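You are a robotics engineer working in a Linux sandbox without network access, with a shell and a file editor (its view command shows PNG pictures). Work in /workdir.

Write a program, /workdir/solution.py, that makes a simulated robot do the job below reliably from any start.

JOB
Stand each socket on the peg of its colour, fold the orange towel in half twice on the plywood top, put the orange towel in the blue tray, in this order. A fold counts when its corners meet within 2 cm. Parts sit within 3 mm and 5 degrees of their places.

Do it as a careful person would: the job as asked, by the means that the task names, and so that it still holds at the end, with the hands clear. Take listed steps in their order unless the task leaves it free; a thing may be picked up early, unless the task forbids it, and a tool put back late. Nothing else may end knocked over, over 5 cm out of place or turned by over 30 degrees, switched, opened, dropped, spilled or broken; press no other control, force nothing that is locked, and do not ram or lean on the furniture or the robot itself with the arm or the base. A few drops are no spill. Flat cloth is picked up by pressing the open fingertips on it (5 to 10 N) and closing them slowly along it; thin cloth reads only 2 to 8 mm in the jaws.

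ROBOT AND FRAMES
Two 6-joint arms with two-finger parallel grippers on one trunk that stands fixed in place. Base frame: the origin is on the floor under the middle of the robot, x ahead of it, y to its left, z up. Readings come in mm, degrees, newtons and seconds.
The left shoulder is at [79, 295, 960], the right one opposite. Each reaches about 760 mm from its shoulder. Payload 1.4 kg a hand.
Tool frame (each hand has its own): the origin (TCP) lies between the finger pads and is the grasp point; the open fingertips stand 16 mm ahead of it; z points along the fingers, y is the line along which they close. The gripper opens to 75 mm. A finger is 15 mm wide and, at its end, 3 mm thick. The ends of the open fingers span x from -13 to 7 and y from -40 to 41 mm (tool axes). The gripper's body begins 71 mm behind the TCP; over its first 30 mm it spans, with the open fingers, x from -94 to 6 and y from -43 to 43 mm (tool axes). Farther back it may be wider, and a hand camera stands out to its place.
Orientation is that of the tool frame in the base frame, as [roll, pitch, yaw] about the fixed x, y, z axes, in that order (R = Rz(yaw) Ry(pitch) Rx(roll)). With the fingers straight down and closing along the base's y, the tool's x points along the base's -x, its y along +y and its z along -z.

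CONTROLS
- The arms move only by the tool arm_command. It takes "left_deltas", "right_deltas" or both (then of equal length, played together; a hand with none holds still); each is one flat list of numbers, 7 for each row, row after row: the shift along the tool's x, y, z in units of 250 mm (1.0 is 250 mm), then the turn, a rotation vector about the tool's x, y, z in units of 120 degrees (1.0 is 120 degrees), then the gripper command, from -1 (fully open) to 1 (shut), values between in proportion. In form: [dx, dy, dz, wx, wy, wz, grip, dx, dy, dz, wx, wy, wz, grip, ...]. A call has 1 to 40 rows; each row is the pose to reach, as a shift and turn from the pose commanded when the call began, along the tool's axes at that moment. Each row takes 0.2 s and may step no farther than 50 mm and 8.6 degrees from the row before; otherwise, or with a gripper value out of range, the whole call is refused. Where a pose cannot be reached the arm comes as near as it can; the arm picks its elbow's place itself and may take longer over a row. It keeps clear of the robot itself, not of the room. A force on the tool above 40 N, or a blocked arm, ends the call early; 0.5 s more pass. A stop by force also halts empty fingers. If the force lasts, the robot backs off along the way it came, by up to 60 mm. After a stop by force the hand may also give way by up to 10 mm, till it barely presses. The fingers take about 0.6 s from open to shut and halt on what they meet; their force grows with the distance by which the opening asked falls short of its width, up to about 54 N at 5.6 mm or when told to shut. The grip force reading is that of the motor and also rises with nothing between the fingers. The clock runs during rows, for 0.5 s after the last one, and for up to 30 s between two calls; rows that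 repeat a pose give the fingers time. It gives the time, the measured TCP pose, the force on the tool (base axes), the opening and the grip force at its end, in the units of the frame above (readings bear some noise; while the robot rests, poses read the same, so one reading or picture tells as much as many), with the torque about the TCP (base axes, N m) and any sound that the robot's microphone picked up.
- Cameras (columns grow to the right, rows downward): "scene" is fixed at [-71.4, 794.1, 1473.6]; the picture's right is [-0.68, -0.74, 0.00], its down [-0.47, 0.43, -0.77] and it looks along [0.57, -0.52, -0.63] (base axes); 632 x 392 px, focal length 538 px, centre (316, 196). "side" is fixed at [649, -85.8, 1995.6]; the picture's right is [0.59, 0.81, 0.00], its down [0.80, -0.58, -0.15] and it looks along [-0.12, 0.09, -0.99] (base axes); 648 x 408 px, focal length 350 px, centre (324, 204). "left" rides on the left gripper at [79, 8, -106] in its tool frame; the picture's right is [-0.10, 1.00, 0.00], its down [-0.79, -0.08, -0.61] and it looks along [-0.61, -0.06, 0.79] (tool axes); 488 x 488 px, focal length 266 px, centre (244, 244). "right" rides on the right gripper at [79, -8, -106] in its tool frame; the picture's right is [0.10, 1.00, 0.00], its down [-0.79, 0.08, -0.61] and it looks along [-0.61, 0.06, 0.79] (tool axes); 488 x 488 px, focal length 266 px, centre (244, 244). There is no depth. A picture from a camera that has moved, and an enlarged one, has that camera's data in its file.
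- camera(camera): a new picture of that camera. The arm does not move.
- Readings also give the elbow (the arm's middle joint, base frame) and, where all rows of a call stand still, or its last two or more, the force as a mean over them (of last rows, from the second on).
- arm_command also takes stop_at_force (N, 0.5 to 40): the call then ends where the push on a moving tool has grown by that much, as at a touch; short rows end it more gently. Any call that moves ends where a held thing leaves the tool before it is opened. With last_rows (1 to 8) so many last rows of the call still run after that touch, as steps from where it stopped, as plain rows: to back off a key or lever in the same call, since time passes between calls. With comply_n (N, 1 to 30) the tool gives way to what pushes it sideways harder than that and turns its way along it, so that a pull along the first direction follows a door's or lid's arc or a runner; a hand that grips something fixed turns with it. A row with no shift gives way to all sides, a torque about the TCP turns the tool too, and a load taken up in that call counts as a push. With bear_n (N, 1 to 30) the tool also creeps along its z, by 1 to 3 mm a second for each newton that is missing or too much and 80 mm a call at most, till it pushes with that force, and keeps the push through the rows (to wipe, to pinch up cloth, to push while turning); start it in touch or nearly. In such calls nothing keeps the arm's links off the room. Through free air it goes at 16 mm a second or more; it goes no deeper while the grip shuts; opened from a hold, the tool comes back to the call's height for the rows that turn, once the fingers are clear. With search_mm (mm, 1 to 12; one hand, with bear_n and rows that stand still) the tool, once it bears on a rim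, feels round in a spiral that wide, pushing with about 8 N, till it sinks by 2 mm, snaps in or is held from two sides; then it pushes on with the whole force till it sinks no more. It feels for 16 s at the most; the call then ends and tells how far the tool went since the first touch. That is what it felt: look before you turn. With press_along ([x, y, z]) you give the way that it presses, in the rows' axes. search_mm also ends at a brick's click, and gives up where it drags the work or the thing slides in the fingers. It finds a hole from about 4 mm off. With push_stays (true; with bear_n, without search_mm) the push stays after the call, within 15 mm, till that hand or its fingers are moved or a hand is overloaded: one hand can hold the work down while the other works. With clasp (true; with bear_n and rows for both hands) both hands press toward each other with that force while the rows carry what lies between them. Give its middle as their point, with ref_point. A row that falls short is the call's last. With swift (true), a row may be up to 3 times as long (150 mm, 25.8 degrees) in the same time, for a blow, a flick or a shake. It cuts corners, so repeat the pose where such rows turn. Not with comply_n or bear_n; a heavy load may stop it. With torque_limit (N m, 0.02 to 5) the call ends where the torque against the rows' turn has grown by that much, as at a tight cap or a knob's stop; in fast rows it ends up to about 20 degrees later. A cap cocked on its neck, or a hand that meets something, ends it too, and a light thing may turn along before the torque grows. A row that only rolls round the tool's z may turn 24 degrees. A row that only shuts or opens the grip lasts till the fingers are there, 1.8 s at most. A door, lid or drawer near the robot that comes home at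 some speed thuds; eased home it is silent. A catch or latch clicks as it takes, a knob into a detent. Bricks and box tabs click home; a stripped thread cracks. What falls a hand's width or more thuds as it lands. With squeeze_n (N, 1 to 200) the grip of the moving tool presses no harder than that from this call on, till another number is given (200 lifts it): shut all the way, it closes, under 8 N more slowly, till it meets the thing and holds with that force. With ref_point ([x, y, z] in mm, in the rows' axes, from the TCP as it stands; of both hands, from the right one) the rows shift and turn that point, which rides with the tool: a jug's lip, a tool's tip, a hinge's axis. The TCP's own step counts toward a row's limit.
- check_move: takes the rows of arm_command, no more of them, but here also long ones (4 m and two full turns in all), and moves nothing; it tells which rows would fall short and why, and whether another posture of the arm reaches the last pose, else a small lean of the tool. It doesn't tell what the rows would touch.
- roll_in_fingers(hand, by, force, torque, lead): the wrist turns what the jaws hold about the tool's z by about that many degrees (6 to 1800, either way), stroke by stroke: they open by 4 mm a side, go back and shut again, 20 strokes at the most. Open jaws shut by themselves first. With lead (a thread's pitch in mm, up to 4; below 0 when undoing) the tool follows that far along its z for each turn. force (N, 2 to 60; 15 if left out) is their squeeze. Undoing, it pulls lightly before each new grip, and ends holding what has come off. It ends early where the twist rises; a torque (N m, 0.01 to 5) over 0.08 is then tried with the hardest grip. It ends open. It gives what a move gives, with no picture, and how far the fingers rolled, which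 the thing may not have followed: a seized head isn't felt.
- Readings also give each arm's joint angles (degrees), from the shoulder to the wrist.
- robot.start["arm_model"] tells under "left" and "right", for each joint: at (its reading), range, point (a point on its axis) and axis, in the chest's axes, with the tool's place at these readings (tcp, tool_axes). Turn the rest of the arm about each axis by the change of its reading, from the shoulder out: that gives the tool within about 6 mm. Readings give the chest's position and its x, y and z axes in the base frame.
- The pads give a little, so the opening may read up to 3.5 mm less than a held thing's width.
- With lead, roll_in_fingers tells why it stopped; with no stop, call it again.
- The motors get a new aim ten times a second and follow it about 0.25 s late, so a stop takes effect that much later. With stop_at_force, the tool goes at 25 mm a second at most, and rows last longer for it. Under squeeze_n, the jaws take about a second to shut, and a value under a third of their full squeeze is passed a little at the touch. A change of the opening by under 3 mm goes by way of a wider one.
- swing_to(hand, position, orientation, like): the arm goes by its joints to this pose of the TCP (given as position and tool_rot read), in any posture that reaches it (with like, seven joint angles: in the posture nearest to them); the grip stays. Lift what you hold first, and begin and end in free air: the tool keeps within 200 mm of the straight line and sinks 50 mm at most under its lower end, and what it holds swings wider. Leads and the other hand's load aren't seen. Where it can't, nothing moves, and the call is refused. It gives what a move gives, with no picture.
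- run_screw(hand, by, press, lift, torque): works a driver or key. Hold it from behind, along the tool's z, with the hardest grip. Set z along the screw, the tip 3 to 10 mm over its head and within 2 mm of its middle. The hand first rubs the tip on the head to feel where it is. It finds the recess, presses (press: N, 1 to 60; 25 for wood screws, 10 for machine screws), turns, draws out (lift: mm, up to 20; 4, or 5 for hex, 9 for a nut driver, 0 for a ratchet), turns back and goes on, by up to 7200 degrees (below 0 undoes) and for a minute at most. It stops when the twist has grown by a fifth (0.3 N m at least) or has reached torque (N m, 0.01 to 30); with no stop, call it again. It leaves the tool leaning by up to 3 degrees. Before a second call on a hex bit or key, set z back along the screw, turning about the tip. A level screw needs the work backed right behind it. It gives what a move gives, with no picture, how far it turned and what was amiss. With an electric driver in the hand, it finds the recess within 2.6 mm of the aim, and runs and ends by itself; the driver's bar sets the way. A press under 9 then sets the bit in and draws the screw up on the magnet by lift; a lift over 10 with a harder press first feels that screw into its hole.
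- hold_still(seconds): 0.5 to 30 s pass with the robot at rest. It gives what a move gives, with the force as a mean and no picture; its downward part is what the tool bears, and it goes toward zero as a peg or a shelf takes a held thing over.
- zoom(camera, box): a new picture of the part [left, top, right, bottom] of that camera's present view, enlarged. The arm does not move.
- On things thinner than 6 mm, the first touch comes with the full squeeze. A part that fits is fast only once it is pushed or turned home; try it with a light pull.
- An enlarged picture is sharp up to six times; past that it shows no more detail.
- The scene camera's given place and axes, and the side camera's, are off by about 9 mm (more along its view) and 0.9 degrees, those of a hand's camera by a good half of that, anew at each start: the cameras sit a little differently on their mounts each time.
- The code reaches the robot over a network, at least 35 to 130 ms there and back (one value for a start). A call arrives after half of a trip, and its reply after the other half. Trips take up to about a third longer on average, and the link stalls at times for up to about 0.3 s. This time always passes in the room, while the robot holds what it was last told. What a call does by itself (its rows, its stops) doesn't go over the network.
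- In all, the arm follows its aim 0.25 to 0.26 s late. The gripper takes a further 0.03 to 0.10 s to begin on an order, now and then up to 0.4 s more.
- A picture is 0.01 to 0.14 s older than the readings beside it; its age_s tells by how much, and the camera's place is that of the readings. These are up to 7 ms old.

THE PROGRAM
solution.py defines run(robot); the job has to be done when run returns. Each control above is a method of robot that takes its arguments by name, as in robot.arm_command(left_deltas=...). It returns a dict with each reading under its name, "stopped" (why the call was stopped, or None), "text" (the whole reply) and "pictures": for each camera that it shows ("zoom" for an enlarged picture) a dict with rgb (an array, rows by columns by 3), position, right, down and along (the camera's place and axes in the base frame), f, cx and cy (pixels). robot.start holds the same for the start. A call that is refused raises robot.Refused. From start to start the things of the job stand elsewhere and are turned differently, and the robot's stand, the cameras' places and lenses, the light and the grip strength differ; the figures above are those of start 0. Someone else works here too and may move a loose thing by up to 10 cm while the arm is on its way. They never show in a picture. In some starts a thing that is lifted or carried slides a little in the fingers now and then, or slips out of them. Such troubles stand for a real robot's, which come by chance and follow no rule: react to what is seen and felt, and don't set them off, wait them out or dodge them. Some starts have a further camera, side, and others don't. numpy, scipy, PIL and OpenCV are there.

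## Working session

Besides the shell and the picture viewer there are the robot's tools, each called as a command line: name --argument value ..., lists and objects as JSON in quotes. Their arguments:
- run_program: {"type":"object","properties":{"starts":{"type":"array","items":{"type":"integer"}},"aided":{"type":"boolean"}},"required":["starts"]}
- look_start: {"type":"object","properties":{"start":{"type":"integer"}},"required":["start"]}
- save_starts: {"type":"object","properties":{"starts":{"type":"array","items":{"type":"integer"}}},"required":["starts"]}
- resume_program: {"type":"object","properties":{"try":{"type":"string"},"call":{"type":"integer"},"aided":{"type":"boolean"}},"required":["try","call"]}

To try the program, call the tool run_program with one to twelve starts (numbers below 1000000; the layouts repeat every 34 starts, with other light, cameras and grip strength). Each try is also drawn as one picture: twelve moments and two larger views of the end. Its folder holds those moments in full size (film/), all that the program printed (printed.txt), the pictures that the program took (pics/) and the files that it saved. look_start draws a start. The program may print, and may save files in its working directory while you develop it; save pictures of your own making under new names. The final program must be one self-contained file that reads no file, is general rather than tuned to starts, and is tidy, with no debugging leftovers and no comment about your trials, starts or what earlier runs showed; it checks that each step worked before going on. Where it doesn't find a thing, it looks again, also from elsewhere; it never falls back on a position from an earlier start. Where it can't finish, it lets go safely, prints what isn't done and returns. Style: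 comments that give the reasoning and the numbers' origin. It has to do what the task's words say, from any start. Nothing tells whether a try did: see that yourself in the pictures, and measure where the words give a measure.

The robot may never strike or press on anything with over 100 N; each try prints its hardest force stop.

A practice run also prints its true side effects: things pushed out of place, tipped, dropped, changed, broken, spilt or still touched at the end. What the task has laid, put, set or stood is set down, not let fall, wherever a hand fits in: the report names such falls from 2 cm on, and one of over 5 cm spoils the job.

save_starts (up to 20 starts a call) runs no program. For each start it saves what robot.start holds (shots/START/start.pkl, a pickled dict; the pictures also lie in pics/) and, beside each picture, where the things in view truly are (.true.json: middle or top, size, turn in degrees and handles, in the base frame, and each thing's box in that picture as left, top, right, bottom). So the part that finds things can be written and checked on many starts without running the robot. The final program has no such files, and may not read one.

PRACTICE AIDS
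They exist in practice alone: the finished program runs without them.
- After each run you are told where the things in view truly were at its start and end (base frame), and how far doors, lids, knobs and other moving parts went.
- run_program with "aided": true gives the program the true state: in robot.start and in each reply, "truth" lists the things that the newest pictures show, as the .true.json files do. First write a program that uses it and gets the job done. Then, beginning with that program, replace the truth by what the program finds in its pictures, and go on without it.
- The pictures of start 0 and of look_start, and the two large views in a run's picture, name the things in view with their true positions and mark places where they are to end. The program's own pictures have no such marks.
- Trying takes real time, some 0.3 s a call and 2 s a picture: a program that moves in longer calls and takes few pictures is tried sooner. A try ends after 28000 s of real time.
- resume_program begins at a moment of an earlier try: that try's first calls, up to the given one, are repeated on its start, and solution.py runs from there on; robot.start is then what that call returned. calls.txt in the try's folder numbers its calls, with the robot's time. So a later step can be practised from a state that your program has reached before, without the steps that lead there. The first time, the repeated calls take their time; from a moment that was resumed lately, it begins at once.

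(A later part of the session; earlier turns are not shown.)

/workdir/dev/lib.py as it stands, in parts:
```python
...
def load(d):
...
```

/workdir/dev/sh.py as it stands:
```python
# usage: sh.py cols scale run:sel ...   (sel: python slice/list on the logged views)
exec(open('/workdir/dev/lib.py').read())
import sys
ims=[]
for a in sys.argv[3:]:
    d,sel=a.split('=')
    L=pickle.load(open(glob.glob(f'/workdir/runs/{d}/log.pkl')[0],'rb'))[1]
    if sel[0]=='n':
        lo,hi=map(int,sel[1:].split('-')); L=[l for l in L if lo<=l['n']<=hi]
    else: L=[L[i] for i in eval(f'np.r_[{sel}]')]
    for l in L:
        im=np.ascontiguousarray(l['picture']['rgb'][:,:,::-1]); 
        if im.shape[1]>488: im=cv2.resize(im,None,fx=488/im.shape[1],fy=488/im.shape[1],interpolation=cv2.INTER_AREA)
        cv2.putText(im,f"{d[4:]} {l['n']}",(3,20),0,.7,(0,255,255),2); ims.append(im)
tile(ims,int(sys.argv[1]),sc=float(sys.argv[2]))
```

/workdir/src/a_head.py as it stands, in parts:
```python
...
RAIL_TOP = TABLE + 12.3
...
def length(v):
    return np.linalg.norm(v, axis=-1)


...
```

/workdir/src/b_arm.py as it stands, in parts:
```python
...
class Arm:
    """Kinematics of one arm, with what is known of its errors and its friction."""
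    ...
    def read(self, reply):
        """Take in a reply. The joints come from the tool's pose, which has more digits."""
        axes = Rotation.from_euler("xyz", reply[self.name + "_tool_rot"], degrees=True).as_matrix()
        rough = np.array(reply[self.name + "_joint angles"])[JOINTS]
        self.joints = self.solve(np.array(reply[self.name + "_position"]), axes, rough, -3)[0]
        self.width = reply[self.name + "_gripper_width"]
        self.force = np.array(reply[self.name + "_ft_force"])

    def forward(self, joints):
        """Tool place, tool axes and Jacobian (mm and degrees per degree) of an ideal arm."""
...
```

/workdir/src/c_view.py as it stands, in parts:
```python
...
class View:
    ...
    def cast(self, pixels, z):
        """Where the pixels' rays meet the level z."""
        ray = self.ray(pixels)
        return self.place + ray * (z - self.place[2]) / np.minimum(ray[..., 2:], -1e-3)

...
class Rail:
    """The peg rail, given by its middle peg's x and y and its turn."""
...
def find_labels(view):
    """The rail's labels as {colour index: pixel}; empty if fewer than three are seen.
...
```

View /workdir/view/a.png

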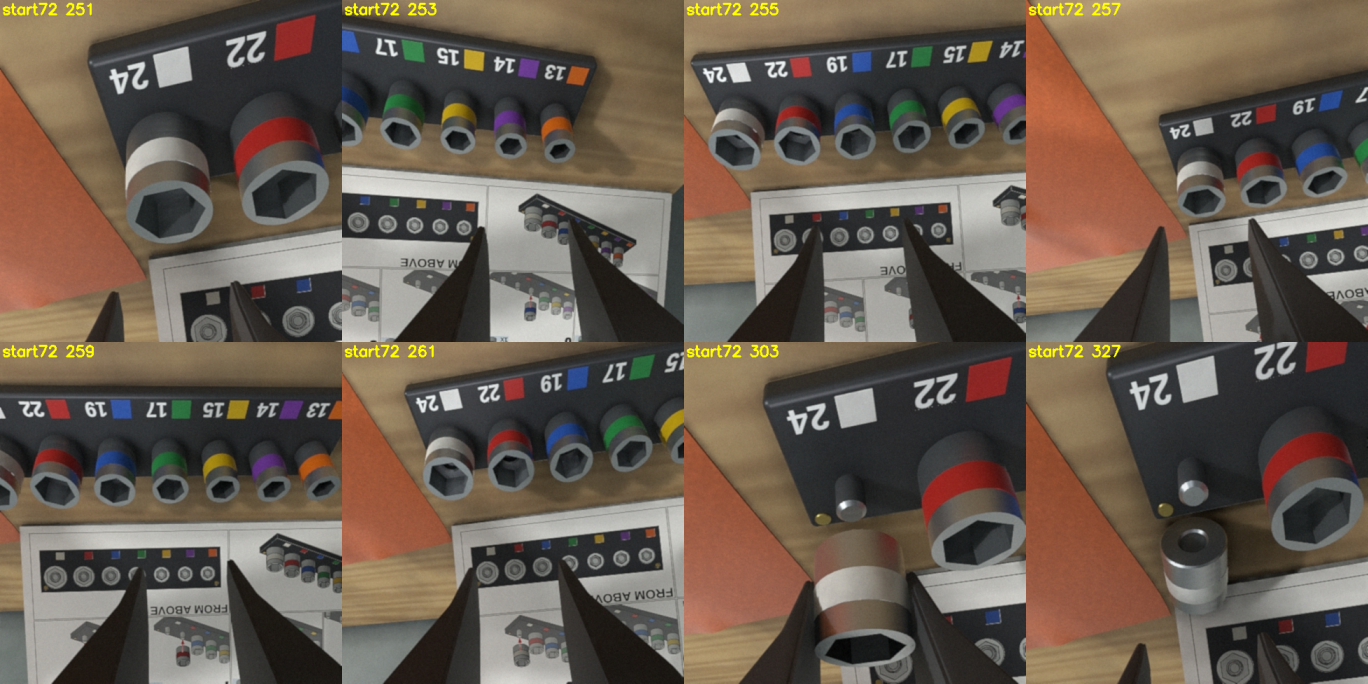

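```bash
cd /workdir && grep -h ' rail ' runs/014*/out.txt | cut -c1-200; cat > dev/u1.py <<'E'
exec(open('/workdir/dev/lib.py').read())
import re
start,arms,V=load('014_start72')
L=open('runs/014_start72/out.txt').read().split('\n')
l=[x for x in L if ' rail ' in x][0]
t=V[0].l['truth']['plywood top']['top']; TR=np.array([t[0]-26,t[1]+342,0])
pose=np.array([float(x) for x in re.findall(r'\[([^\]]*)\]',l)[1].split()])+TR
rail=Rail(pose)
for v in V:
    if v.arm and v.n<460:
        lab=find_labels(v)
        if lab:
            d=v.cast(list(lab.values()),RAIL_TOP)-rail.labels[list(lab)]
            print(v.n,len(lab),d.mean(0)[:2],v.joints.round(),v.way)
E
python3 dev/u1.py
```

```text
24 rail [7, 7, 6, 7, 7, 7, 6] [-1.1  2.1  0.8] [-0.   0.1  0.1  0.2  1.6 -2.2 -6.1  1.6 -2.1  0.1  0.   0.1  1. ] 0.35
24 rail [7, 7, 7, 7, 7, 7, 6] [  6.7 -11.3  -0.3] [-0.  -0.1 -0.1 -3.1 -0.  -2.3 -2.7 -2.4 -4.5 -0.1 -0.1 -0.1  1.8] 0.24
28 rail [7, 7, 6, 6, 7, 7, 6] [ 0.1  0.6 -0.1] [-0.   0.  -0.   1.5 -0.5  2.4  5.1 -0.5 -4.2 -0.2 -0.  -0.1  1.1] 0.25
24 rail [7, 7, 6, 7, 7, 7, 7] [  7.4 -10.6   0.1] [-0.  -0.1 -0.2 -3.2  0.4 -0.1 -6.1 -5.7  7.1 -0.1  0.2  0.   0.3] 0.43
24 rail [7, 6, 7, 6, 6, 7, 6] [ 0.1 -2.2 -0.3] [ 0.   0.1  0.1  0.9 -1.3  0.8  0.7  1.2 -0.1  0.  -0.2  0.2  1.1] 0.28
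24 rail [7, 6, 7, 7, 7, 7, 7] [-3.3  1.5  0. ] [-0.   0.3  0.2  0.5 -0.4 -1.1  0.3  2.4  6.9 -0.2 -0.4  0.1  1. ] 0.39
24 rail [6, 6, 6, 6, 6, 5, 6] [-0.1 12.1  0.9] [-0.  -0.   0.   2.7  1.3 -1.7 -4.3  3.2  5.1 -0.1  0.2  0.1 -0.1] 0.3
24 rail [7, 6, 6, 6, 7, 7, 7] [-0.6  2.3  0.9] [-0.  -0.  -0.   0.2  2.3  2.  -4.   0.3  1.7  0.   0.4 -0.  -0.6] 0.3
25 rail [7, 7, 6, 7, 5, 0, 7] [  1.2 -14.3  -1.5] [ 0.   0.1 -0.1  8.6 -1.2  0.1 -6.4 -9.3  6.1  0.4 -0.3 -0.3  0.2] 0.81
27 rail [7, 7, 6, 6, 7, 7, 6] [1.7 2.4 0.2] [-0.  -0.1  0.   0.1  0.8  5.3  0.7  3.6 -0.4 -0.2  0.1  0.1  1. ] 0.2
25 rail [7, 7, 6, 7, 6, 7, 7] [0.1 0.5 0.2] [-0.   0.1  0.  -0.2  0.2  0.4  6.   2.4 -3.7 -0.3  0.1 -0.1  1.2] 0.35
25 rail [7, 6, 6, 6, 7, 7, 6] [-0.1  0.2 -0.2] [-0.   0.1  0.   2.2 -1.7 -1.3  2.4  2.1 -6.2 -0.  -0.   0.   0.9] 0.35
10 7 [-27.14   7.51] [-8. 45. 44. 75. 90. -0.] [-1.  1. -1.  1. -1. -1.]
12 7 [-14.45   9.84] [-9. 35. 63. 67. 90.  0.] [-1. -1.  1. -1.  1.  1.]
14 7 [-18.53  14.11] [ -4.  50.  49.  71.  91. -40.] [ 1.  1. -1.  1.  1. -1.]
16 6 [-22.06   1.76] [-14.  50.  51.  69.  89.  40.] [-1. -1.  1. -1. -1.  1.]
18 7 [-19.87   8.4 ] [-19.  43.  75.  39.  79. -25.] [-1. -1.  1. -1. -1. -1.]
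20 7 [-26.19  10.16] [  3.  39.  82.  36. 101.  25.] [ 1.  1. -1.  1.  1.  1.]
22 7 [-35.48   7.84] [ 12.  14. 109.  36. 105.  34.] [ 1. -1.  1.  1.  1.  1.]
24 7 [-26.31   5.13] [-29.  19. 102.  38.  75. -34.] [-1.  1. -1.  1. -1. -1.]
26 7 [-3.48 -0.19] [-0. 23. 87. 64. 89. -3.] [ 1.  1. -1.  1.  1.  1.]
28 6 [-2.91 -1.08] [-29.  37.  63.  73.  89.  -2.] [-1.  1. -1.  1.  1.  1.]
30 5 [-3.    0.31] [-20.   4. 110.  60.  89.  -3.] [ 1.   -1.    1.   -1.    0.15  1.  ]
52 6 [-3.84  0.15] [-0. 23. 86. 64. 89. -3.] [ 1.  1. -1.  1.  1. -1.]
54 6 [-2.72  0.09] [-29.  38.  64.  72.  89.  -1.] [-1.  1. -1.  1.  1.  1.]
57 4 [-2.82 -1.2 ] [-16.  34. 103.  17.  89.  -2.] [ 1.    1.    1.   -1.    1.   -0.05]
78 3 [ 0.02 -0.84] [-11.  65.  47.  47.  89.  -1.] [ 1.  1.  1. -1.  1.  1.]
84 3 [ 1.52 -1.23] [-11.  64.  44.  51.  89.  -0.] [-0.34 -1.   -1.    1.   -1.   -1.  ]
87 4 [-1.64 -0.28] [-18.  26. 115.  18.  89.  -1.] [-1. -1.  1. -1. -1. -1.]
93 3 [-0.87 -1.17] [-7. 62. 53. 44. 89. -1.] [ 1.  1.  1. -1.  1.  1.]
98 3 [ 0.48 -0.52] [-7. 62. 47. 50. 90. -0.] [-0.02 -1.   -1.    1.    0.99  0.97]
101 4 [23.31  1.83] [-8. 37. 95. 26. 89. -1.] [-1. -1.  1. -1. -1. -1.]
105 7 [-2.9  -0.36] [-1. 23. 86. 65. 89. -3.] [ 1.   -1.   -1.    1.   -0.72 -1.  ]
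107 6 [-2.09 -0.88] [-29.  37.  65.  72.  89.  -2.] [-1.  1. -1.  1.  1.  1.]
109 5 [-3.62 -0.03] [-20.   4. 109.  59.  89.  -3.] [ 1. -1.  1. -1.  1.  1.]
115 6 [-2.15 -0.81] [-21.  42.  61.  61.  89.  -2.] [-1.    1.   -1.    1.   -0.44  1.  ]
117 7 [-2.79 -0.82] [ 3. 43. 56. 69. 89. -3.] [ 1.  1. -1.  1. -1. -1.]
120 5 [-3.23 -1.17] [-8. 37. 95. 26. 89. -1.] [-1.  1.  1. -1. -1.  1.]
128 3 [-1.16 -1.09] [-3. 61. 55. 43. 89. -1.] [ 1.  1.  1. -1.  1.  1.]
134 3 [-0.92 -1.  ] [-3. 61. 55. 43. 89. -1.] [ 1.  1.  1. -1.  1.  1.]
141 3 [-0.32 -0.88] [-3. 58. 54. 46. 89. -1.] [ 1.   -1.   -1.    1.    0.3  -0.76]
161 4 [-0.2  -2.17] [-15.  55.  50.  54.  89.  -1.] [-1.  1. -1.  1. -1. -1.]
167 5 [-1.42 -1.65] [-8. 50. 59. 51. 89. -1.] [-1.    1.   -1.    1.    0.88  1.  ]
169 4 [-19.33  -1.7 ] [ 0. 61. 37. 67. 89. -2.] [ 1.  1. -1.  1. -1. -1.]
171 6 [13.15  1.6 ] [-1. 22. 88. 64. 89. -3.] [-1.   -1.    1.    1.   -0.89 -1.  ]
173 6 [-2.69 -0.71] [-29.  38.  63.  72.  89.  -2.] [-1.  1. -1.  1.  1.  1.]
187 7 [-2.82 -1.21] [-1. 23. 85. 65. 89. -3.] [-1. -1.  1. -1. -1.  1.]
189 6 [-2.32 -0.52] [-29.  36.  65.  72.  89.  -2.] [-1.  1. -1.  1.  1.  1.]
200 3 [ 0.32 -0.32] [-14.  68.  41.  49.  90.  -1.] [ 1.  1.  1. -1.  1.  1.]
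207 3 [2.63 0.04] [-14.  67.  35.  56.  90.  -1.] [ 0.41 -1.   -1.    1.   -0.45  1.  ]
209 6 [-0.57  0.63] [-1. 23. 86. 66. 89. -3.] [ 1. -1.  1.  1. -1.  1.]
211 6 [-1.38 -2.1 ] [-29.  37.  64.  72.  89.  -2.] [-1.  1. -1.  1.  1.  1.]
219 6 [27.52  3.58] [-0. 22. 87. 64. 89. -3.] [-1.   -1.    1.    1.   -0.22 -1.  ]
221 6 [-2.9  -0.59] [-29.  38.  63.  73.  89.  -2.] [-1.  1. -1.  1.  1.  1.]
235 7 [-3.33 -0.32] [-0. 23. 86. 65. 89. -3.] [ 1.  1. -1.  1.  1.  1.]
237 6 [-2.52 -0.83] [-29.  37.  64.  72.  90.  -1.] [-1.  1. -1.  1.  1.  1.]
253 4 [-0.3  -1.85] [-15.  54.  49.  55.  89.  -1.] [-1.    1.   -1.    1.    1.    0.41]
259 5 [-1.34 -1.44] [-8. 51. 56. 51. 89. -1.] [-1.  1. -1.  1.  1.  1.]
263 6 [49.71  9.53] [-1. 22. 88. 63. 89. -3.] [-1. -1.  1.  1.  1. -1.]
265 6 [-2.72 -0.66] [-29.  37.  63.  74.  89.  -2.] [-1.  1. -1.  1.  1.  1.]
267 6 [-3.21 -1.  ] [-20.   4. 109.  59.  89.  -3.] [ 1. -1.  1. -1.  1.  1.]
271 3 [-2.24  0.2 ] [20. 28. 81. 66. 89. -4.] [ 1.  1. -1.  1. -1.  1.]
273 6 [-1.9  -1.42] [-22.  42.  61.  61.  89.  -2.] [-1.  1. -1.  1. -1.  1.]
275 7 [-2.41 -1.03] [ 3. 43. 55. 70. 89. -3.] [ 1.  1. -1.  1. -1. -1.]
285 6 [-2.1  -0.73] [-29.  37.  63.  73.  89.  -2.] [-1.  1. -1.  1.  1.  1.]
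287 6 [-4.12  0.  ] [-20.   5. 108.  61.  89.  -3.] [ 1. -1.  1. -1.  1.  1.]
291 3 [-3.11  0.25] [20. 27. 81. 66. 89. -3.] [ 1.  1. -1.  1. -1.  1.]
329 7 [-2.95 -0.8 ] [-1. 22. 86. 64. 89. -3.] [-1. -1.  1.  1.  1. -1.]
331 6 [-2.17 -0.88] [-29.  38.  65.  72.  89.  -2.] [-1.  1. -1.  1.  1.  1.]
333 6 [-3.2   0.32] [-20.   4. 109.  60.  90.  -3.] [ 1. -1.  1. -1.  1.  1.]
339 6 [-1.95 -0.66] [-21.  43.  59.  62.  89.  -1.] [-1.    1.   -1.    1.   -0.67  1.  ]
341 7 [-2.6  -0.14] [ 3. 43. 56. 69. 89. -3.] [ 1.  1. -1.  1. -1. -1.]
343 4 [ 0.02 -0.91] [-15.  55.  49.  55.  89.  -1.] [-1.    1.   -1.   -1.   -0.54  1.  ]
349 5 [-1.04 -1.23] [-8. 50. 57. 51. 89. -1.] [-1.  1. -1.  1.  1.  1.]
351 7 [-2.62 -0.65] [-0. 23. 85. 64. 89. -3.] [ 1.   -1.    1.    1.    1.    0.99]
353 6 [-2.59 -0.07] [-29.  36.  66.  71.  89.  -2.] [-1.  1. -1.  1.  1.  1.]
355 6 [-3.16 -0.13] [-20.   4. 109.  60.  89.  -3.] [ 1.   -1.    1.   -1.    0.63  1.  ]
361 6 [-0.8  -1.45] [-22.  41.  62.  61.  89.  -2.] [-1.  1. -1.  1. -1.  1.]
363 7 [-2.6  -0.21] [ 3. 43. 56. 69. 89. -3.] [ 1.    1.   -1.    1.   -0.44 -0.22]
365 7 [-1.53  0.17] [-0. 23. 86. 64. 89. -2.] [-1. -1.  1. -1.  1. -1.]
367 6 [-2.96 -0.71] [-29.  36.  66.  71.  89.  -2.] [-1.  1. -1.  1.  1.  1.]
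369 6 [-3.83 -0.16] [-20.   4. 109.  60.  89.  -3.] [ 1.   -1.    1.   -1.    0.56  1.  ]
373 3 [-3.68 -0.86] [20. 28. 79. 67. 89. -3.] [ 1.  1. -1.  1. -1.  1.]
375 6 [-1.52 -0.67] [-22.  42.  61.  61.  89.  -2.] [-1.  1. -1.  1. -1.  1.]
377 7 [-2.38  0.41] [ 3. 44. 55. 70. 89. -3.] [ 1.  1. -1.  1. -1. -1.]
379 4 [ 0.31 -1.94] [-15.  55.  49.  55.  89.  -1.] [-1.  1. -1. -1. -1.  1.]
385 5 [-1.05 -3.29] [-8. 50. 57. 50. 89. -1.] [-1.    1.   -1.    1.    0.93  1.  ]
389 7 [29.8   4.75] [-1. 23. 86. 64. 89. -3.] [-1.   -1.    1.    1.    0.99 -1.  ]
391 6 [-1.89 -2.14] [-28.  38.  63.  73.  89.  -1.] [-1.  1. -1.  1.  1.  1.]
397 3 [ 1.51 -0.85] [-7. 68. 39. 54. 88. -1.] [-1.    1.   -1.    1.   -1.   -0.15]
399 6 [3.76 0.45] [-0. 22. 88. 64. 89. -3.] [ 1. -1.  1.  1.  1.  1.]
401 6 [-1.52 -2.13] [-29.  37.  64.  72.  89.  -2.] [-1.  1. -1.  1.  1.  1.]
403 5 [-3.21 -0.79] [-20.   4. 108.  60.  89.  -3.] [ 1.   -1.    1.   -1.   -0.02  1.  ]
407 3 [-2.61  0.47] [20. 27. 80. 66. 89. -3.] [ 1.  1. -1.  1. -1.  1.]
409 6 [-1.63 -0.78] [-22.  42.  61.  61.  89.  -2.] [-1.  1. -1.  1. -1.  1.]
411 7 [-2.71 -0.8 ] [ 3. 44. 55. 70. 89. -2.] [ 1.    1.   -1.    1.   -1.   -0.37]
419 7 [-3.01 -0.34] [-1. 23. 87. 64. 89. -2.] [-1. -1.  1.  1.  1. -1.]
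421 6 [-2.92 -0.29] [-29.  37.  65.  72.  89.  -2.] [-1.  1. -1.  1.  1.  1.]
423 6 [-3.48  0.35] [-20.   4. 109.  60.  89.  -3.] [ 1.   -1.    1.   -1.    0.51  1.  ]
429 6 [-1.65 -0.77] [-22.  42.  61.  61.  89.  -2.] [-1.  1. -1.  1. -1.  1.]
431 7 [-2.6  -0.09] [ 3. 43. 56. 69. 89. -3.] [ 1.    1.   -1.    1.   -1.   -0.59]
433 7 [-3.1  -0.01] [-1. 23. 85. 65. 89. -3.] [-1. -1.  1. -1.  1. -1.]
435 6 [-2.21 -0.55] [-29.  37.  66.  71.  89.  -2.] [-1.  1. -1.  1.  1.  1.]
437 6 [-2.94  0.18] [-20.   3. 110.  59.  89.  -3.] [ 1.   -1.    1.   -1.    0.53  1.  ]
441 3 [-3.83 -0.  ] [20. 29. 78. 67. 89. -3.] [ 1.  1. -1.  1. -1.  1.]
443 6 [-1.29 -1.12] [-22.  42.  61.  61.  89.  -2.] [-1.  1. -1.  1. -1.  1.]
445 7 [-1.93  0.49] [ 3. 44. 55. 69. 89. -2.] [ 1.    1.   -1.    1.   -1.    0.89]
447 4 [-0.9  -0.99] [-15.  55.  49.  55.  89.  -1.] [-1.  1. -1. -1. -1.  1.]
453 5 [-1.41 -1.1 ] [-8. 50. 57. 51. 89. -1.] [-1.    1.   -1.    1.    0.46  1.  ]
```

```bash
cd /workdir && cat > dev/u2.py <<'E'
exec(open('/workdir/dev/lib.py').read())
import sys
for d in sorted(glob.glob('runs/01[34]*')):
    start,L=pickle.load(open(d+'/log.pkl','rb')); arms={n:Arm(start,n) for n in('left','right')}
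    out=[]
    for l in L:
        if l['arm']:
            a=arms[l['arm']]; p,ax,_=a.forward(l['joints']); e=length(p+ax@a.lens-l['picture']['position'])
            if e>.5: out.append((l['n'],round(float(e),1)))
    print(d,len(L),out)
C=pickle.load(open('runs/014_start72/calls.pkl','rb'))
for n,k,kw,r in C:
    if n in(254,255,260,261,262,263): print(n,k,len(kw.get('left_deltas',[]))//7,{a:b for a,b in r.items() if a[:5] not in('right','chest') and a!='text'},r['text'][:300] if n>261 else '')
E
python3 dev/u2.py
```

```text
runs/013_start34 56 [(10, 0.6), (18, 0.8), (20, 0.5), (24, 0.5), (30, 0.7), (34, 0.6), (38, 0.8), (65, 0.8), (66, 0.7), (68, 0.7), (72, 0.5), (77, 1.2), (78, 0.6), (85, 0.6), (109, 0.5), (114, 0.5), (121, 0.5), (128, 0.7)]
runs/013_start36 57 [(11, 0.6), (13, 0.6), (15, 0.6), (19, 0.7), (21, 0.6), (23, 1.5), (36, 0.5), (38, 1.0), (46, 0.6), (48, 0.8), (50, 0.5), (52, 0.8), (70, 0.6), (74, 0.7), (75, 0.8), (79, 0.7), (80, 2.8), (87, 0.5), (99, 0.6), (110, 0.5), (122, 2.9), (129, 0.5), (134, 0.9), (138, 0.9), (140, 0.6), (155, 0.6)]
runs/013_start39 53 [(5, 0.6), (9, 0.7), (13, 1.0), (15, 0.6), (17, 0.6), (23, 1.2), (36, 0.7), (40, 0.6), (44, 0.6), (46, 1.3), (63, 0.8), (66, 0.7), (70, 0.6), (75, 0.7), (84, 0.7), (96, 0.8), (112, 2.2), (119, 1.8), (131, 1.3), (135, 0.8), (143, 0.6), (149, 0.5), (153, 1.5)]
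runs/013_start40 54 [(5, 0.6), (8, 0.6), (12, 0.5), (18, 0.6), (20, 1.5), (22, 0.8), (53, 0.5), (63, 0.6), (69, 0.6), (74, 0.7), (75, 0.5), (82, 1.4), (88, 0.6), (111, 0.6), (114, 0.5), (125, 0.8)]
runs/013_start43 52 [(8, 0.5), (14, 0.6), (22, 0.6), (27, 0.6), (31, 0.6), (35, 0.7), (37, 0.5), (43, 0.6), (45, 0.8), (47, 1.4), (65, 0.7), (67, 0.5), (68, 0.7), (71, 0.7), (77, 0.8), (91, 0.6), (117, 0.6), (121, 0.7), (133, 0.5), (135, 0.6), (137, 1.0), (155, 1.3)]
runs/013_start45 54 [(14, 0.5), (16, 0.5), (18, 0.5), (20, 1.1), (27, 0.7), (29, 0.5), (39, 0.5), (41, 0.8), (43, 0.6), (66, 0.9), (70, 1.0), (74, 0.6), (75, 0.7), (82, 0.7), (108, 0.6), (110, 0.6), (113, 0.5), (117, 0.7), (124, 0.6), (129, 0.9), (137, 0.6)]
runs/013_start46 55 [(8, 0.8), (10, 0.6), (12, 0.7), (14, 0.5), (16, 0.7), (18, 0.5), (20, 0.6), (22, 0.5), (29, 0.8), (31, 0.7), (35, 0.7), (37, 0.5), (39, 0.9), (41, 0.8), (53, 0.8), (63, 0.7), (66, 0.9), (75, 1.0), (89, 0.8), (93, 0.6), (95, 0.6), (101, 0.6), (109, 0.5), (114, 1.2), (126, 0.9), (154, 0.6), (158, 0.8), (160, 0.5)]
runs/013_start47 54 [(5, 1.4), (9, 0.5), (15, 0.5), (19, 0.8), (21, 0.8), (28, 0.9), (32, 0.7), (38, 0.7), (40, 0.7), (42, 0.8), (44, 0.8), (48, 0.6), (54, 0.6), (67, 0.7), (70, 0.6), (75, 0.9), (76, 0.6), (83, 0.5), (93, 0.6), (106, 1.1), (109, 1.1), (114, 0.8), (118, 0.7), (126, 1.4), (131, 0.5), (135, 0.9), (146, 0.7), (149, 0.6), (155, 0.6)]
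runs/013_start53 58 [(14, 0.6), (16, 0.6), (20, 0.9), (22, 0.5), (24, 0.7), (26, 1.2), (36, 0.6), (42, 0.5), (52, 1.0), (58, 0.6), (67, 1.2), (70, 0.9), (71, 0.6), (74, 0.8), (75, 0.7), (80, 0.6), (94, 0.5), (100, 0.6), (106, 0.6), (119, 0.5), (123, 0.8), (138, 0.6), (152, 0.6), (158, 0.5), (162, 0.6)]
runs/013_start59 56 [(5, 0.6), (8, 0.6), (10, 0.5), (12, 0.6), (14, 0.5), (16, 0.5), (22, 0.7), (27, 0.6), (33, 0.8), (39, 0.6), (41, 0.6), (45, 0.6), (47, 0.9), (57, 0.6), (67, 0.6), (70, 0.7), (74, 0.7), (78, 0.6), (79, 0.7), (98, 0.6), (114, 0.6), (116, 0.5), (130, 0.8), (135, 0.9), (143, 1.0), (152, 0.5)]
runs/013_start64 54 [(5, 1.1), (8, 0.6), (10, 1.6), (14, 0.9), (18, 0.9), (20, 0.9), (22, 0.5), (27, 0.8), (31, 1.2), (41, 0.7), (45, 0.7), (53, 0.6), (62, 0.7), (65, 0.6), (66, 0.6), (69, 0.5), (70, 1.0), (74, 0.5), (75, 0.6), (83, 1.1), (89, 1.1), (93, 0.6), (109, 0.6), (114, 1.0), (130, 0.8), (136, 0.8), (146, 0.5), (149, 0.7), (152, 0.7), (156, 0.8)]
runs/013_start65 55 [(5, 1.4), (9, 0.6), (13, 0.6), (19, 0.9), (21, 0.6), (28, 0.7), (44, 0.5), (76, 0.6), (77, 0.8), (104, 0.8), (133, 0.7), (137, 0.6)]
runs/014_start43 96 [(16, 0.6), (20, 0.6), (28, 0.5), (31, 0.6), (37, 0.6), (46, 0.9), (106, 0.6), (141, 0.8), (165, 0.6), (181, 0.7), (190, 0.5), (194, 0.6), (198, 0.8), (202, 0.6), (204, 0.6), (206, 0.8), (208, 0.5), (212, 0.7), (222, 0.8), (228, 0.5), (239, 1.0), (247, 1.0), (259, 0.6), (262, 0.7), (266, 1.1), (275, 0.5), (277, 1.2), (295, 0.6), (297, 0.8), (300, 0.7), (309, 0.5), (313, 0.5), (337, 0.5)]
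runs/014_start69 111 [(7, 0.6), (10, 0.6), (12, 0.6), (18, 0.8), (20, 0.6), (22, 0.8), (26, 0.7), (40, 0.6), (42, 0.5), (52, 1.2), (57, 0.5), (60, 3.4), (68, 0.8), (70, 1.3), (72, 0.5), (74, 0.6), (88, 0.6), (96, 0.7), (104, 0.6), (110, 1.0), (113, 0.8), (130, 0.5), (150, 0.8), (156, 0.7), (160, 1.0), (162, 1.8), (170, 1.3), (184, 0.5), (187, 1.3), (193, 0.6), (197, 1.3), (199, 0.9), (201, 0.6), (205, 1.3), (210, 1.4), (213, 0.5), (215, 0.5), (217, 0.8), (219, 2.5), (221, 0.8), (228, 0.5), (232, 0.7), (234, 0.6), (236, 0.7), (238, 0.6), (242, 0.7), (244, 0.6), (246, 0.5), (248, 1.3), (274, 0.6), (283, 0.5), (286, 0.6), (287, 0.7), (291, 0.7), (302, 1.1), (304, 0.6), (310, 0.6), (312, 0.6), (315, 0.5), (348, 0.5), (358, 0.8), (360, 0.6), (362, 0.5)]
runs/014_start71 83 [(8, 0.9), (14, 0.5), (16, 1.4), (50, 0.7), (88, 0.5), (105, 0.5), (135, 0.6), (141, 0.5), (149, 1.2), (163, 0.6), (175, 0.5), (197, 0.6), (227, 0.7), (234, 0.5), (240, 0.5)]
runs/014_start72 200 [(5, 0.6), (12, 1.6), (26, 0.5), (57, 1.2), (63, 0.5), (84, 0.8), (101, 1.5), (107, 0.8), (111, 1.4), (144, 0.9), (159, 0.6), (163, 0.6), (165, 2.0), (169, 1.3), (207, 0.8), (209, 0.7), (214, 1.4), (219, 1.5), (221, 0.6), (237, 0.6), (240, 0.9), (253, 0.6), (255, 1.3), (257, 2.2), (261, 2.5), (263, 1.8), (269, 0.6), (278, 1.3), (281, 1.6), (289, 0.9), (291, 0.5), (294, 1.4), (327, 0.5), (331, 0.8), (335, 1.0), (345, 0.8), (347, 1.7), (357, 1.2), (371, 1.4), (379, 1.6), (381, 1.3), (383, 2.1), (385, 1.3), (387, 0.7), (389, 1.7), (391, 1.1), (394, 1.4), (399, 1.3), (401, 0.6), (405, 1.3), (423, 0.6), (425, 0.5), (439, 0.7), (447, 0.7), (449, 1.1), (451, 2.1), (455, 1.3), (460, 0.7), (466, 0.6), (468, 0.5), (470, 0.6), (472, 0.5), (476, 0.6), (480, 0.6), (484, 1.0), (504, 1.0), (523, 0.6), (524, 0.8), (526, 0.8), (535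, 0.6), (542, 0.8), (544, 0.7), (552, 0.6), (560, 0.7), (572, 1.4), (574, 0.5), (580, 0.9), (582, 0.6), (592, 0.6), (595, 0.6), (598, 0.5), (602, 1.7)]
runs/014_start75 91 [(10, 0.6), (12, 0.7), (18, 0.8), (26, 0.7), (31, 1.1), (46, 0.5), (107, 0.6), (137, 0.7), (139, 0.7), (154, 0.6), (162, 0.7), (173, 0.7), (175, 0.5), (180, 0.7), (182, 0.5), (186, 0.6), (190, 0.7), (192, 0.8), (202, 0.5), (210, 0.6), (216, 0.6), (243, 0.7), (251, 1.0), (291, 0.7)]
runs/014_start76 98 [(14, 1.1), (18, 0.5), (22, 1.0), (26, 0.8), (50, 0.7), (133, 0.5), (137, 0.7), (143, 0.6), (177, 0.6), (179, 0.6), (192, 1.1), (211, 0.6), (222, 0.6), (226, 0.6), (228, 0.5), (238, 0.8), (240, 0.5), (242, 0.6), (244, 0.5), (246, 0.6), (256, 0.7), (266, 0.6), (267, 0.6), (269, 0.5), (283, 0.8), (285, 0.8), (291, 0.7), (293, 0.7), (296, 0.5), (299, 0.6), (301, 0.7), (304, 0.6), (308, 0.7), (313, 0.7), (315, 0.8), (317, 1.0), (319, 0.9), (332, 0.8), (335, 0.8), (339, 0.5)]
runs/014_start78 81 [(5, 0.5), (7, 0.6), (20, 0.9), (37, 0.6), (71, 1.1), (140, 0.5), (145, 0.6), (151, 0.7), (153, 1.0), (157, 0.5), (161, 0.7), (174, 0.9), (192, 0.6), (194, 0.7), (195, 0.7), (198, 0.5), (199, 0.6), (204, 0.8), (208, 0.6), (210, 0.7), (212, 0.6), (218, 0.6), (220, 0.5), (223, 0.6), (226, 0.8), (235, 2.1), (242, 0.5), (244, 1.1), (259, 0.9), (263, 0.6), (265, 0.7), (267, 0.6)]
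runs/014_start82 100 [(7, 0.7), (20, 0.7), (55, 0.5), (74, 0.6), (103, 0.5), (108, 0.6), (169, 0.9), (171, 0.6), (200, 0.7), (222, 0.6), (233, 0.5), (239, 0.6), (258, 0.6), (297, 1.0), (298, 0.6), (306, 0.7), (322, 0.7), (350, 0.6), (361, 0.7)]
runs/014_start83 97 [(6, 2.4), (8, 0.9), (11, 0.7), (15, 0.5), (17, 0.5), (19, 0.8), (21, 1.0), (23, 1.1), (25, 0.7), (27, 0.7), (29, 0.6), (32, 0.9), (39, 0.8), (45, 0.9), (48, 0.8), (55, 0.6), (62, 0.8), (65, 0.9), (71, 0.8), (77, 0.7), (80, 1.3), (86, 1.0), (91, 0.5), (94, 0.8), (101, 0.9), (108, 0.6), (111, 1.1), (119, 0.7), (124, 0.5), (127, 1.5), (133, 0.7), (138, 1.0), (142, 0.8), (144, 0.6), (146, 1.2), (151, 0.7), (156, 0.6), (158, 0.9), (160, 0.6), (164, 0.6), (166, 0.8), (171, 0.7), (174, 0.5), (176, 0.5), (190, 0.6), (192, 0.6), (196, 1.3), (202, 0.9), (208, 0.6), (223, 0.7), (226, 1.0), (230, 1.8), (235, 0.6), (236, 0.7), (248, 0.5), (272, 0.7), (274, 0.6), (276, 0.6)]
runs/014_start84 91 [(11, 0.7), (19, 0.6), (21, 0.5), (89, 0.5), (92, 0.7), (123, 0.6), (130, 0.5), (189, 0.6), (201, 0.5), (209, 0.6), (225, 1.2), (235, 0.7), (236, 1.3), (242, 0.7), (247, 0.6), (248, 0.5), (286, 0.7), (288, 0.6), (296, 0.5)]
runs/014_start85 98 [(5, 0.6), (19, 0.5), (21, 0.7), (61, 0.7), (67, 0.5), (74, 1.0), (134, 0.5), (171, 0.7), (191, 1.4), (196, 0.9), (200, 0.7), (202, 0.6), (214, 0.6), (218, 0.8), (226, 0.7), (258, 0.6), (260, 0.6), (261, 0.9), (264, 0.5), (265, 0.7), (274, 0.7), (282, 0.6), (284, 0.6), (287, 0.6), (292, 1.4), (295, 0.7), (299, 0.5), (304, 0.7), (306, 0.7), (308, 0.6), (312, 0.5), (330, 0.8)]
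runs/014_start86 80 [(23, 0.6), (45, 0.8), (51, 0.8), (77, 0.7), (98, 0.5), (112, 0.5), (133, 0.6), (151, 0.5), (155, 0.5), (159, 0.7), (165, 0.8), (184, 0.6), (193, 0.7), (228, 1.0), (232, 0.6), (250, 0.6)]
254 arm_command 4 {'stopped': None, 't': 307.7, 'left_position': [587.9, 330.1, 874.5], 'left_tool_rot': [-179.3, 16.6, -178.3], 'left_ft_force': [-3.0, -0.8, -0.7], 'left_torque': [0.03, 0.01, -0.01], 'left_gripper_width': 39.6, 'left_grip_force': 0.0, 'left_joint angles': [-3.5, 61.6, 0.0, 34.9, 67.0, 88.7, -1.7], 'left_elbow': [312.2, 315.1, 1085.9], "left joints allow a turn about the tool's z of": [120.0, -120.0]} 
255 zoom 0 {'stopped': None, '1.50 times; it has an f, cx and cy of its own': ''} 
260 arm_command 3 {'stopped': None, 't': 311.8, 'left_position': [584.5, 292.8, 868.6], 'left_tool_rot': [-178.8, 15.0, 177.7], 'left_ft_force': [-3.1, -0.1, -1.2], 'left_torque': [0.01, -0.02, 0.04], 'left_gripper_width': 39.6, 'left_grip_force': 0.0, 'left_joint angles': [0.4, 62.8, 0.0, 33.8, 68.5, 88.3, -1.8], 'left_elbow': [315.1, 298.0, 1081.0], "left joints allow a turn about the tool's z of": [120.0, -120.0]} 
261 zoom 0 {'stopped': None, '1.50 times; it has an f, cx and cy of its own': ''} 
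262 arm_command 6 {'stopped': None, 't': 313.7, 'left_position': [417.3, 304.7, 935.1], 'left_tool_rot': [-179.7, 7.8, 178.1], 'left_ft_force': [2.7, 0.1, 0.0], 'left_torque': [-0.07, -0.07, 0.02], 'left_gripper_width': 39.6, 'left_grip_force': 0.1, 'left_joint angles': [-0.7, 21.7, 0.0, 88.0, 62.5, 89.3, -2.6], 'left_elbow': [177.9, 301.2, 1205.0], "left joints allow a turn about the tool's z of": [120.0, -120.0]} t: 313.7
left_position: [417.3, 304.7, 935.1]
left_tool_rot: [-179.7, 7.8, 178.1]
left_ft_force: [2.7, 0.1, 0.0]
left_torque: [-0.07, -0.07, 0.02]
left_gripper_width: 39.6
left_grip_force: 0.1
left_joint angles: [-0.7, 21.7, 0.0, 88.0, 62.5, 89.3, -2.6]
left_elbow: [177.9, 301.2, 1205.0]
right_posit
263 camera 0 {'stopped': None, 'taken': ''} taken
```

```bash
cd /workdir && python3 dev/sh.py 4 0.7 014_start72=n187-187 014_start72=n263-263 014_start72=n219-219 014_start72=n171-171; python3 - <<'E'
import pickle,numpy as np
start,L=pickle.load(open('/workdir/runs/014_start72/log.pkl','rb'))
for l in L:
    if l['n'] in (187,263,219,171,101,169,255,257,261,389,399,235,329): print(l['n'],{k:v for k,v in l['picture'].items() if k not in('rgb','right','down','cx','cy')})
C=pickle.load(open('/workdir/runs/014_start72/calls.pkl','rb'))
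t=0
for n,k,kw,r in C:
    if n in(186,262,218,170,100,168,254,256,260,388,398,234,328,282): print(n,k,len(kw.get('left_deltas',[]))//7,round(r['t']-t,1),j,r['left_joint angles'],r['left_ft_force'])
    if 't' in r: t=r['t']; j=r['left_joint angles']
E
```

```text
101 {'position': array([389.9, 354.2, 877.2]), 'along': array([ 0.8553,  0.033 , -0.517 ]), 'f': 532.3, 'age_s': 0.05}
169 {'position': array([479.6, 307.5, 952.8]), 'along': array([ 0.7968, -0.0967, -0.5964]), 'f': 398.4, 'age_s': 0.031}
171 {'position': array([ 321.4,  316.4, 1031.3]), 'along': array([ 0.6883, -0.0941, -0.7194]), 'f': 266.1, 'age_s': 0.049}
187 {'position': array([ 328.2,  315.7, 1033.4]), 'along': array([ 0.6925, -0.0967, -0.7149]), 'f': 266.1, 'age_s': 0.054}
219 {'position': array([ 321.9,  315.5, 1032. ]), 'along': array([ 0.6932, -0.0972, -0.7142]), 'f': 266.1, 'age_s': 0.04}
235 {'position': array([ 328.1,  314.5, 1032.6]), 'along': array([ 0.6883, -0.1001, -0.7185]), 'f': 266.1, 'age_s': 0.036}
255 {'position': array([481.9, 335.8, 954.3]), 'along': array([ 0.8144, -0.0451, -0.5785]), 'f': 398.4, 'age_s': 0.042}
257 {'position': array([463.7, 277.8, 932.9]), 'along': array([ 0.843 , -0.1557, -0.5148]), 'f': 399.6, 'age_s': 0.036}
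261 {'position': array([481.6, 306.6, 952.6]), 'along': array([ 0.7944, -0.1072, -0.5978]), 'f': 398.4, 'age_s': 0.036}
263 {'position': array([ 323.3,  315.9, 1027.9]), 'along': array([ 0.7026, -0.0883, -0.706 ]), 'f': 266.1, 'age_s': 0.031}
329 {'position': array([ 327.4,  316.8, 1034.6]), 'along': array([ 0.7011, -0.0968, -0.7065]), 'f': 266.1, 'age_s': 0.034}
389 {'position': array([ 325.9,  317.4, 1029.3]), 'along': array([ 0.6843, -0.0943, -0.723 ]), 'f': 266.1, 'age_s': 0.037}
399 {'position': array([ 320.9,  313.7, 1030.8]), 'along': array([ 0.6919, -0.0938, -0.7158]), 'f': 266.1, 'age_s': 0.034}
100 arm_command 3 1.4 [-7.3, 61.8, 0.0, 47.2, 49.8, 89.8, -0.4] [-7.8, 37.5, 0.0, 95.1, 26.1, 89.1, -1.1] [3.1, 0.0, 0.0]
168 arm_command 3 1.3 [-8.2, 49.9, 0.0, 58.8, 50.6, 89.3, -1.1] [0.4, 61.3, 0.0, 36.3, 67.2, 89.1, -1.8] [-3.8, -0.6, -1.7]
170 arm_command 6 1.9 [0.4, 61.3, 0.0, 36.3, 67.2, 89.1, -1.8] [-0.8, 21.9, 0.0, 87.8, 63.9, 89.0, -2.9] [-4.6, -0.8, -2.5]
186 arm_command 11 2.7 [11.4, 56.1, 0.0, 58.7, 86.8, 112.5, -44.4] [-0.6, 23.2, 0.0, 85.4, 64.8, 89.1, -3.0] [2.0, 0.6, 0.6]
218 arm_command 7 2.1 [0.9, 68.4, 0.0, 36.2, 54.4, 89.1, -0.9] [-0.5, 21.7, 0.0, 87.4, 63.8, 89.0, -2.9] [2.7, -0.1, -0.7]
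234 arm_command 13 3.1 [-6.7, 31.5, 0.0, 93.4, 51.9, 47.6, -79.0] [-0.4, 23.4, 0.0, 85.5, 64.9, 89.0, -2.9] [-2.0, 0.1, -1.1]
254 arm_command 4 1.7 [-15.3, 53.9, 0.0, 49.2, 54.6, 89.3, -0.5] [-3.5, 61.6, 0.0, 34.9, 67.0, 88.7, -1.7] [-3.0, -0.8, -0.7]
256 arm_command 3 1.3 [-3.5, 61.6, 0.0, 34.9, 67.0, 88.7, -1.7] [4.5, 49.2, 0.0, 60.8, 48.3, 89.0, -1.4] [1.3, 0.3, -1.1]
260 arm_command 3 1.3 [-8.1, 50.6, 0.0, 56.1, 51.5, 89.3, -1.1] [0.4, 62.8, 0.0, 33.8, 68.5, 88.3, -1.8] [-3.1, -0.1, -1.2]
262 arm_command 6 1.9 [0.4, 62.8, 0.0, 33.8, 68.5, 88.3, -1.8] [-0.7, 21.7, 0.0, 88.0, 62.5, 89.3, -2.6] [2.7, 0.1, 0.0]
282 arm_command 7 2.6 [-1.9, 73.8, 0.0, 25.3, 67.4, 72.9, -40.0] [-0.6, 20.5, 0.0, 88.5, 62.2, 89.0, -3.0] [-3.5, 1.1, -1.7]
328 arm_command 7 2.2 [5.1, 59.5, 0.0, 49.9, 46.1, 89.1, -1.1] [-0.7, 22.6, 0.0, 85.8, 64.4, 89.0, -3.1] [-0.4, -0.2, -1.0]
388 arm_command 6 1.9 [0.3, 60.8, 0.0, 36.1, 66.2, 88.9, -1.2] [-0.9, 23.2, 0.0, 86.3, 64.3, 89.1, -3.1] [2.9, 0.0, 0.7]
398 arm_command 7 2.1 [-7.3, 67.6, 0.0, 38.6, 53.5, 88.4, -1.1] [-0.3, 21.6, 0.0, 88.0, 63.5, 89.3, -2.7] [-0.5, 0.0, -0.8]
```

View /workdir/view/a.png

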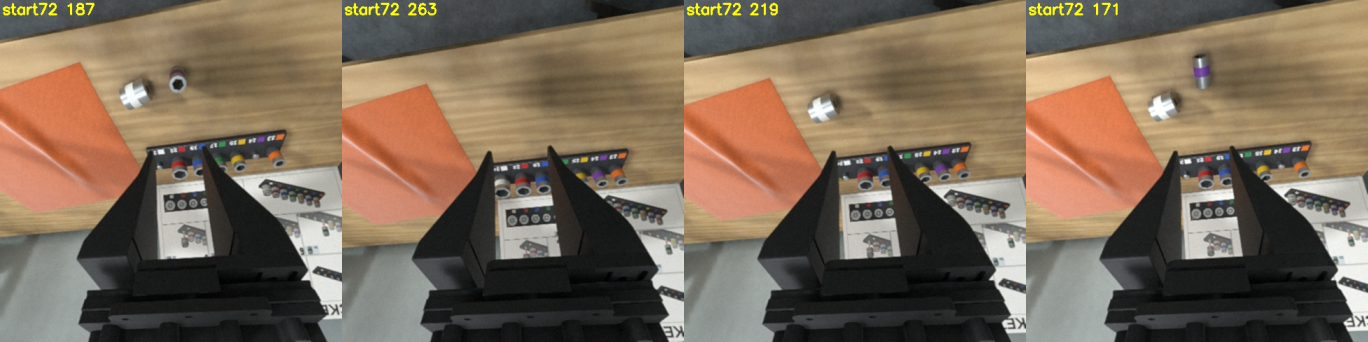

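```bash
cd /workdir && head -1 runs/013_start34/out.txt; cat > dev/t7.py <<'E'
import glob,sys,re,numpy as np
rows=[]
for d in sorted(glob.glob(f'runs/{sys.argv[1]}*')):
    L=open(d+'/out.txt').read().split('\n')
    k=int(L[0].split()[0]); V=eval(L[0].split(' ',1)[1])
    G={}
    for l in L:
        if ' GAP ' in l: G[l.split()[2]]=np.array([[int(x) for x in g.split()] for g in re.findall(r'\[([^\]]*)\]',l)][:-1])
    w=[l.split()[3] for l in L if ' pinch ' in l]
    f=lambda g:' '.join(','.join(map(str,r)) for r in g)
    def worst(g):
        if len(g)==2: return '(%d/%d)'%(np.linalg.norm(g[:,:2],axis=1).max(),np.linalg.norm(g,axis=1).max())
        g=np.r_[g,[[0,0,0]]]; D=g[:,None]-g; return '(%d/%d)'%(np.linalg.norm(D[...,:2],axis=2).max(),np.linalg.norm(D,axis=2).max())
    rows.append((k,f"{d.split('start')[1]} {[V.get(x) for x in sys.argv[2].split(',') if x]} w {' '.join(w)} | "+' | '.join(f"{t} {f(G[t])} {worst(G[t])}" for t in sys.argv[3].split(',') if t in G)))
for k,r in sorted(rows): print(r)
E
python3 dev/t7.py 013 open2,tilt2,open3,tilt3,high fold2,end; python3 dev/t7.py 012 '' fold2,end
```

```text
0 {'brush': 50, 'open2': 32, 'out2': 5, 'tilt2': 5, 'n2': 7, 'in2': 70, 'open3': 32, 'tilt3': 4, 'high': 60, 'iron1': ((-2, 0), (-3, 4)), 'iron2': (-2, 0)}
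34 [32, 5, 32, 4, 60] w 2.2 2.4 2.6 8.0 | fold2 5,-5,1 1,12,8 3,-5,5 (17/18) | end 4,-4,4 7,-2,7 11,-20,3 (22/23)
36 [40, 5, 32, 7, 60] w 2.7 2.4 6.5 4.8 | fold2 -1,2,1 -4,14,0 -4,8,10 (14/14) | end 0,3,2 5,4,3 5,-2,9 (7/10)
39 [50, 5, 42, 4, 60] w 2.2 2.5 4.3 2.8 | fold2 3,0,2 -8,3,2 -6,-1,10 (11/12) | end 2,2,2 -8,2,3 1,-14,7 (18/18)
40 [32, 5, 42, 7, 60] w 2.4 2.4 2.2 3.7 | fold2 6,-12,1 -8,32,3 -6,0,8 (46/46) | end 7,-14,2 -5,20,10 6,-19,8 (40/40)
43 [40, 5, 52, 4, 60] w 2.2 2.9 2.7 9.8 | fold2 3,1,2 -2,18,0 -2,13,5 (18/18) | end 1,2,2 -9,7,4 17,-9,7 (30/30)
45 [50, 5, 52, 7, 60] w 2.5 2.5 4.3 2.9 | fold2 0,-1,2 -18,5,4 -16,0,17 (18/23) | end -1,1,1 -20,0,5 -16,-8,12 (20/21)
46 [32, 5, 32, 4, 60] w 2.7 2.3 8.0 6.8 | fold2 2,-3,2 1,20,17 -4,10,12 (23/27) | end 0,-2,2 18,17,13 13,-5,8 (26/28)
47 [40, 5, 32, 7, 60] w 2.4 2.4 2.4 1.8 | fold2 49,-51,0 34,-44,16 74,-279,0 (288/288) | end 52,-50,0 62,-100,33 62,-275,4 (281/281)
53 [50, 5, 42, 4, 60] w 2.4 2.4 4.3 10.0 | fold2 3,1,3 -3,6,9 -3,-1,12 (7/12) | end 1,2,6 -3,3,10 6,-15,9 (20/20)
59 [32, 5, 42, 7, 60] w 2.2 2.2 2.6 10.0 | fold2 2,1,2 -1,23,10 -7,12,13 (23/25) | end 2,2,2 -1,5,12 -3,-11,13 (16/17)
64 [40, 5, 52, 4, 60] w 2.1 2.4 2.7 9.9 | fold2 6,-4,0 -1,17,2 3,5,11 (22/22) | end 3,-1,1 -1,11,5 16,-17,8 (32/32)
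65 [50, 5, 52, 7, 60] w 2.4 2.4 3.2 9.6 | fold2 4,1,2 -3,3,5 -14,-28,21 (34/39) | end 5,-4,2 -4,-11,5 -1,-43,21 (43/47)
34 [] w 2.6 2.4 5.0 3.4 | fold2 2,-5,6 8,3,6 11,-4,16 (11/19) | end 2,-2,5 10,-1,2 18,-19,12 (26/28)
36 [] w 2.4 2.4 2.7 2.0 | fold2 62,-40,11 13,-54,27 94,-259,0 (275/275) | end 71,-16,28 65,-104,6 120,-255,7 (281/281)
39 [] w 2.2 2.2 5.3 3.4 | fold2 3,-2,4 17,5,0 17,0,12 (17/20) | end 3,1,3 19,-1,0 27,-15,6 (30/31)
40 [] w 2.4 2.2 10.1 2.0 | fold2 16,-23,2 2,20,13 107,-147,0 (197/197) | end 19,-20,14 57,-56,14 95,-276,4 (291/291)
43 [] w 2.2 2.5 4.5 11.2 | fold2 2,1,2 20,20,1 20,15,8 (28/28) | end 2,1,2 16,17,2 31,3,5 (31/31)
45 [] w 2.9 2.5 6.5 6.5 | fold2 2,-4,8 11,-6,1 12,-13,20 (17/26) | end 1,-2,7 12,-18,1 22,-40,11 (45/46)
46 [] w 2.3 2.7 4.2 4.9 | fold2 2,-2,1 31,16,3 33,-1,11 (34/35) | end 0,-1,1 29,-2,2 23,-17,10 (29/30)
47 [] w 2.4 2.4 4.5 7.3 | fold2 1,-5,1 1,-9,5 0,-14,22 (14/26) | end 0,-2,2 -4,-14,3 -1,-31,12 (31/33)
53 [] w 2.2 2.4 4.1 4.3 | fold2 2,-1,1 9,3,2 8,0,15 (9/17) | end 1,0,2 7,0,3 16,-14,13 (21/24)
59 [] w 2.2 2.2 3.7 6.3 | fold2 2,-1,2 0,-33,29 4,-51,24 (51/56) | end 3,-2,1 8,14,0 11,-2,4 (16/16)
64 [] w  | 
65 [] w 2.4 2.4 7.2 5.6 | fold2 -1,-2,6 0,4,11 1,-11,6 (15/15) | end -1,-1,6 0,0,8 5,-13,8 (13/16)
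```

```bash
cd /workdir && python3 dev/sh.py 6 0.55 014_start71=-5:0 014_start71=-9:-8  014_start76=-5:0 014_start76=-9:-8 014_start83=-5:0 014_start83=-9:-8
```

```text
(no output)
```

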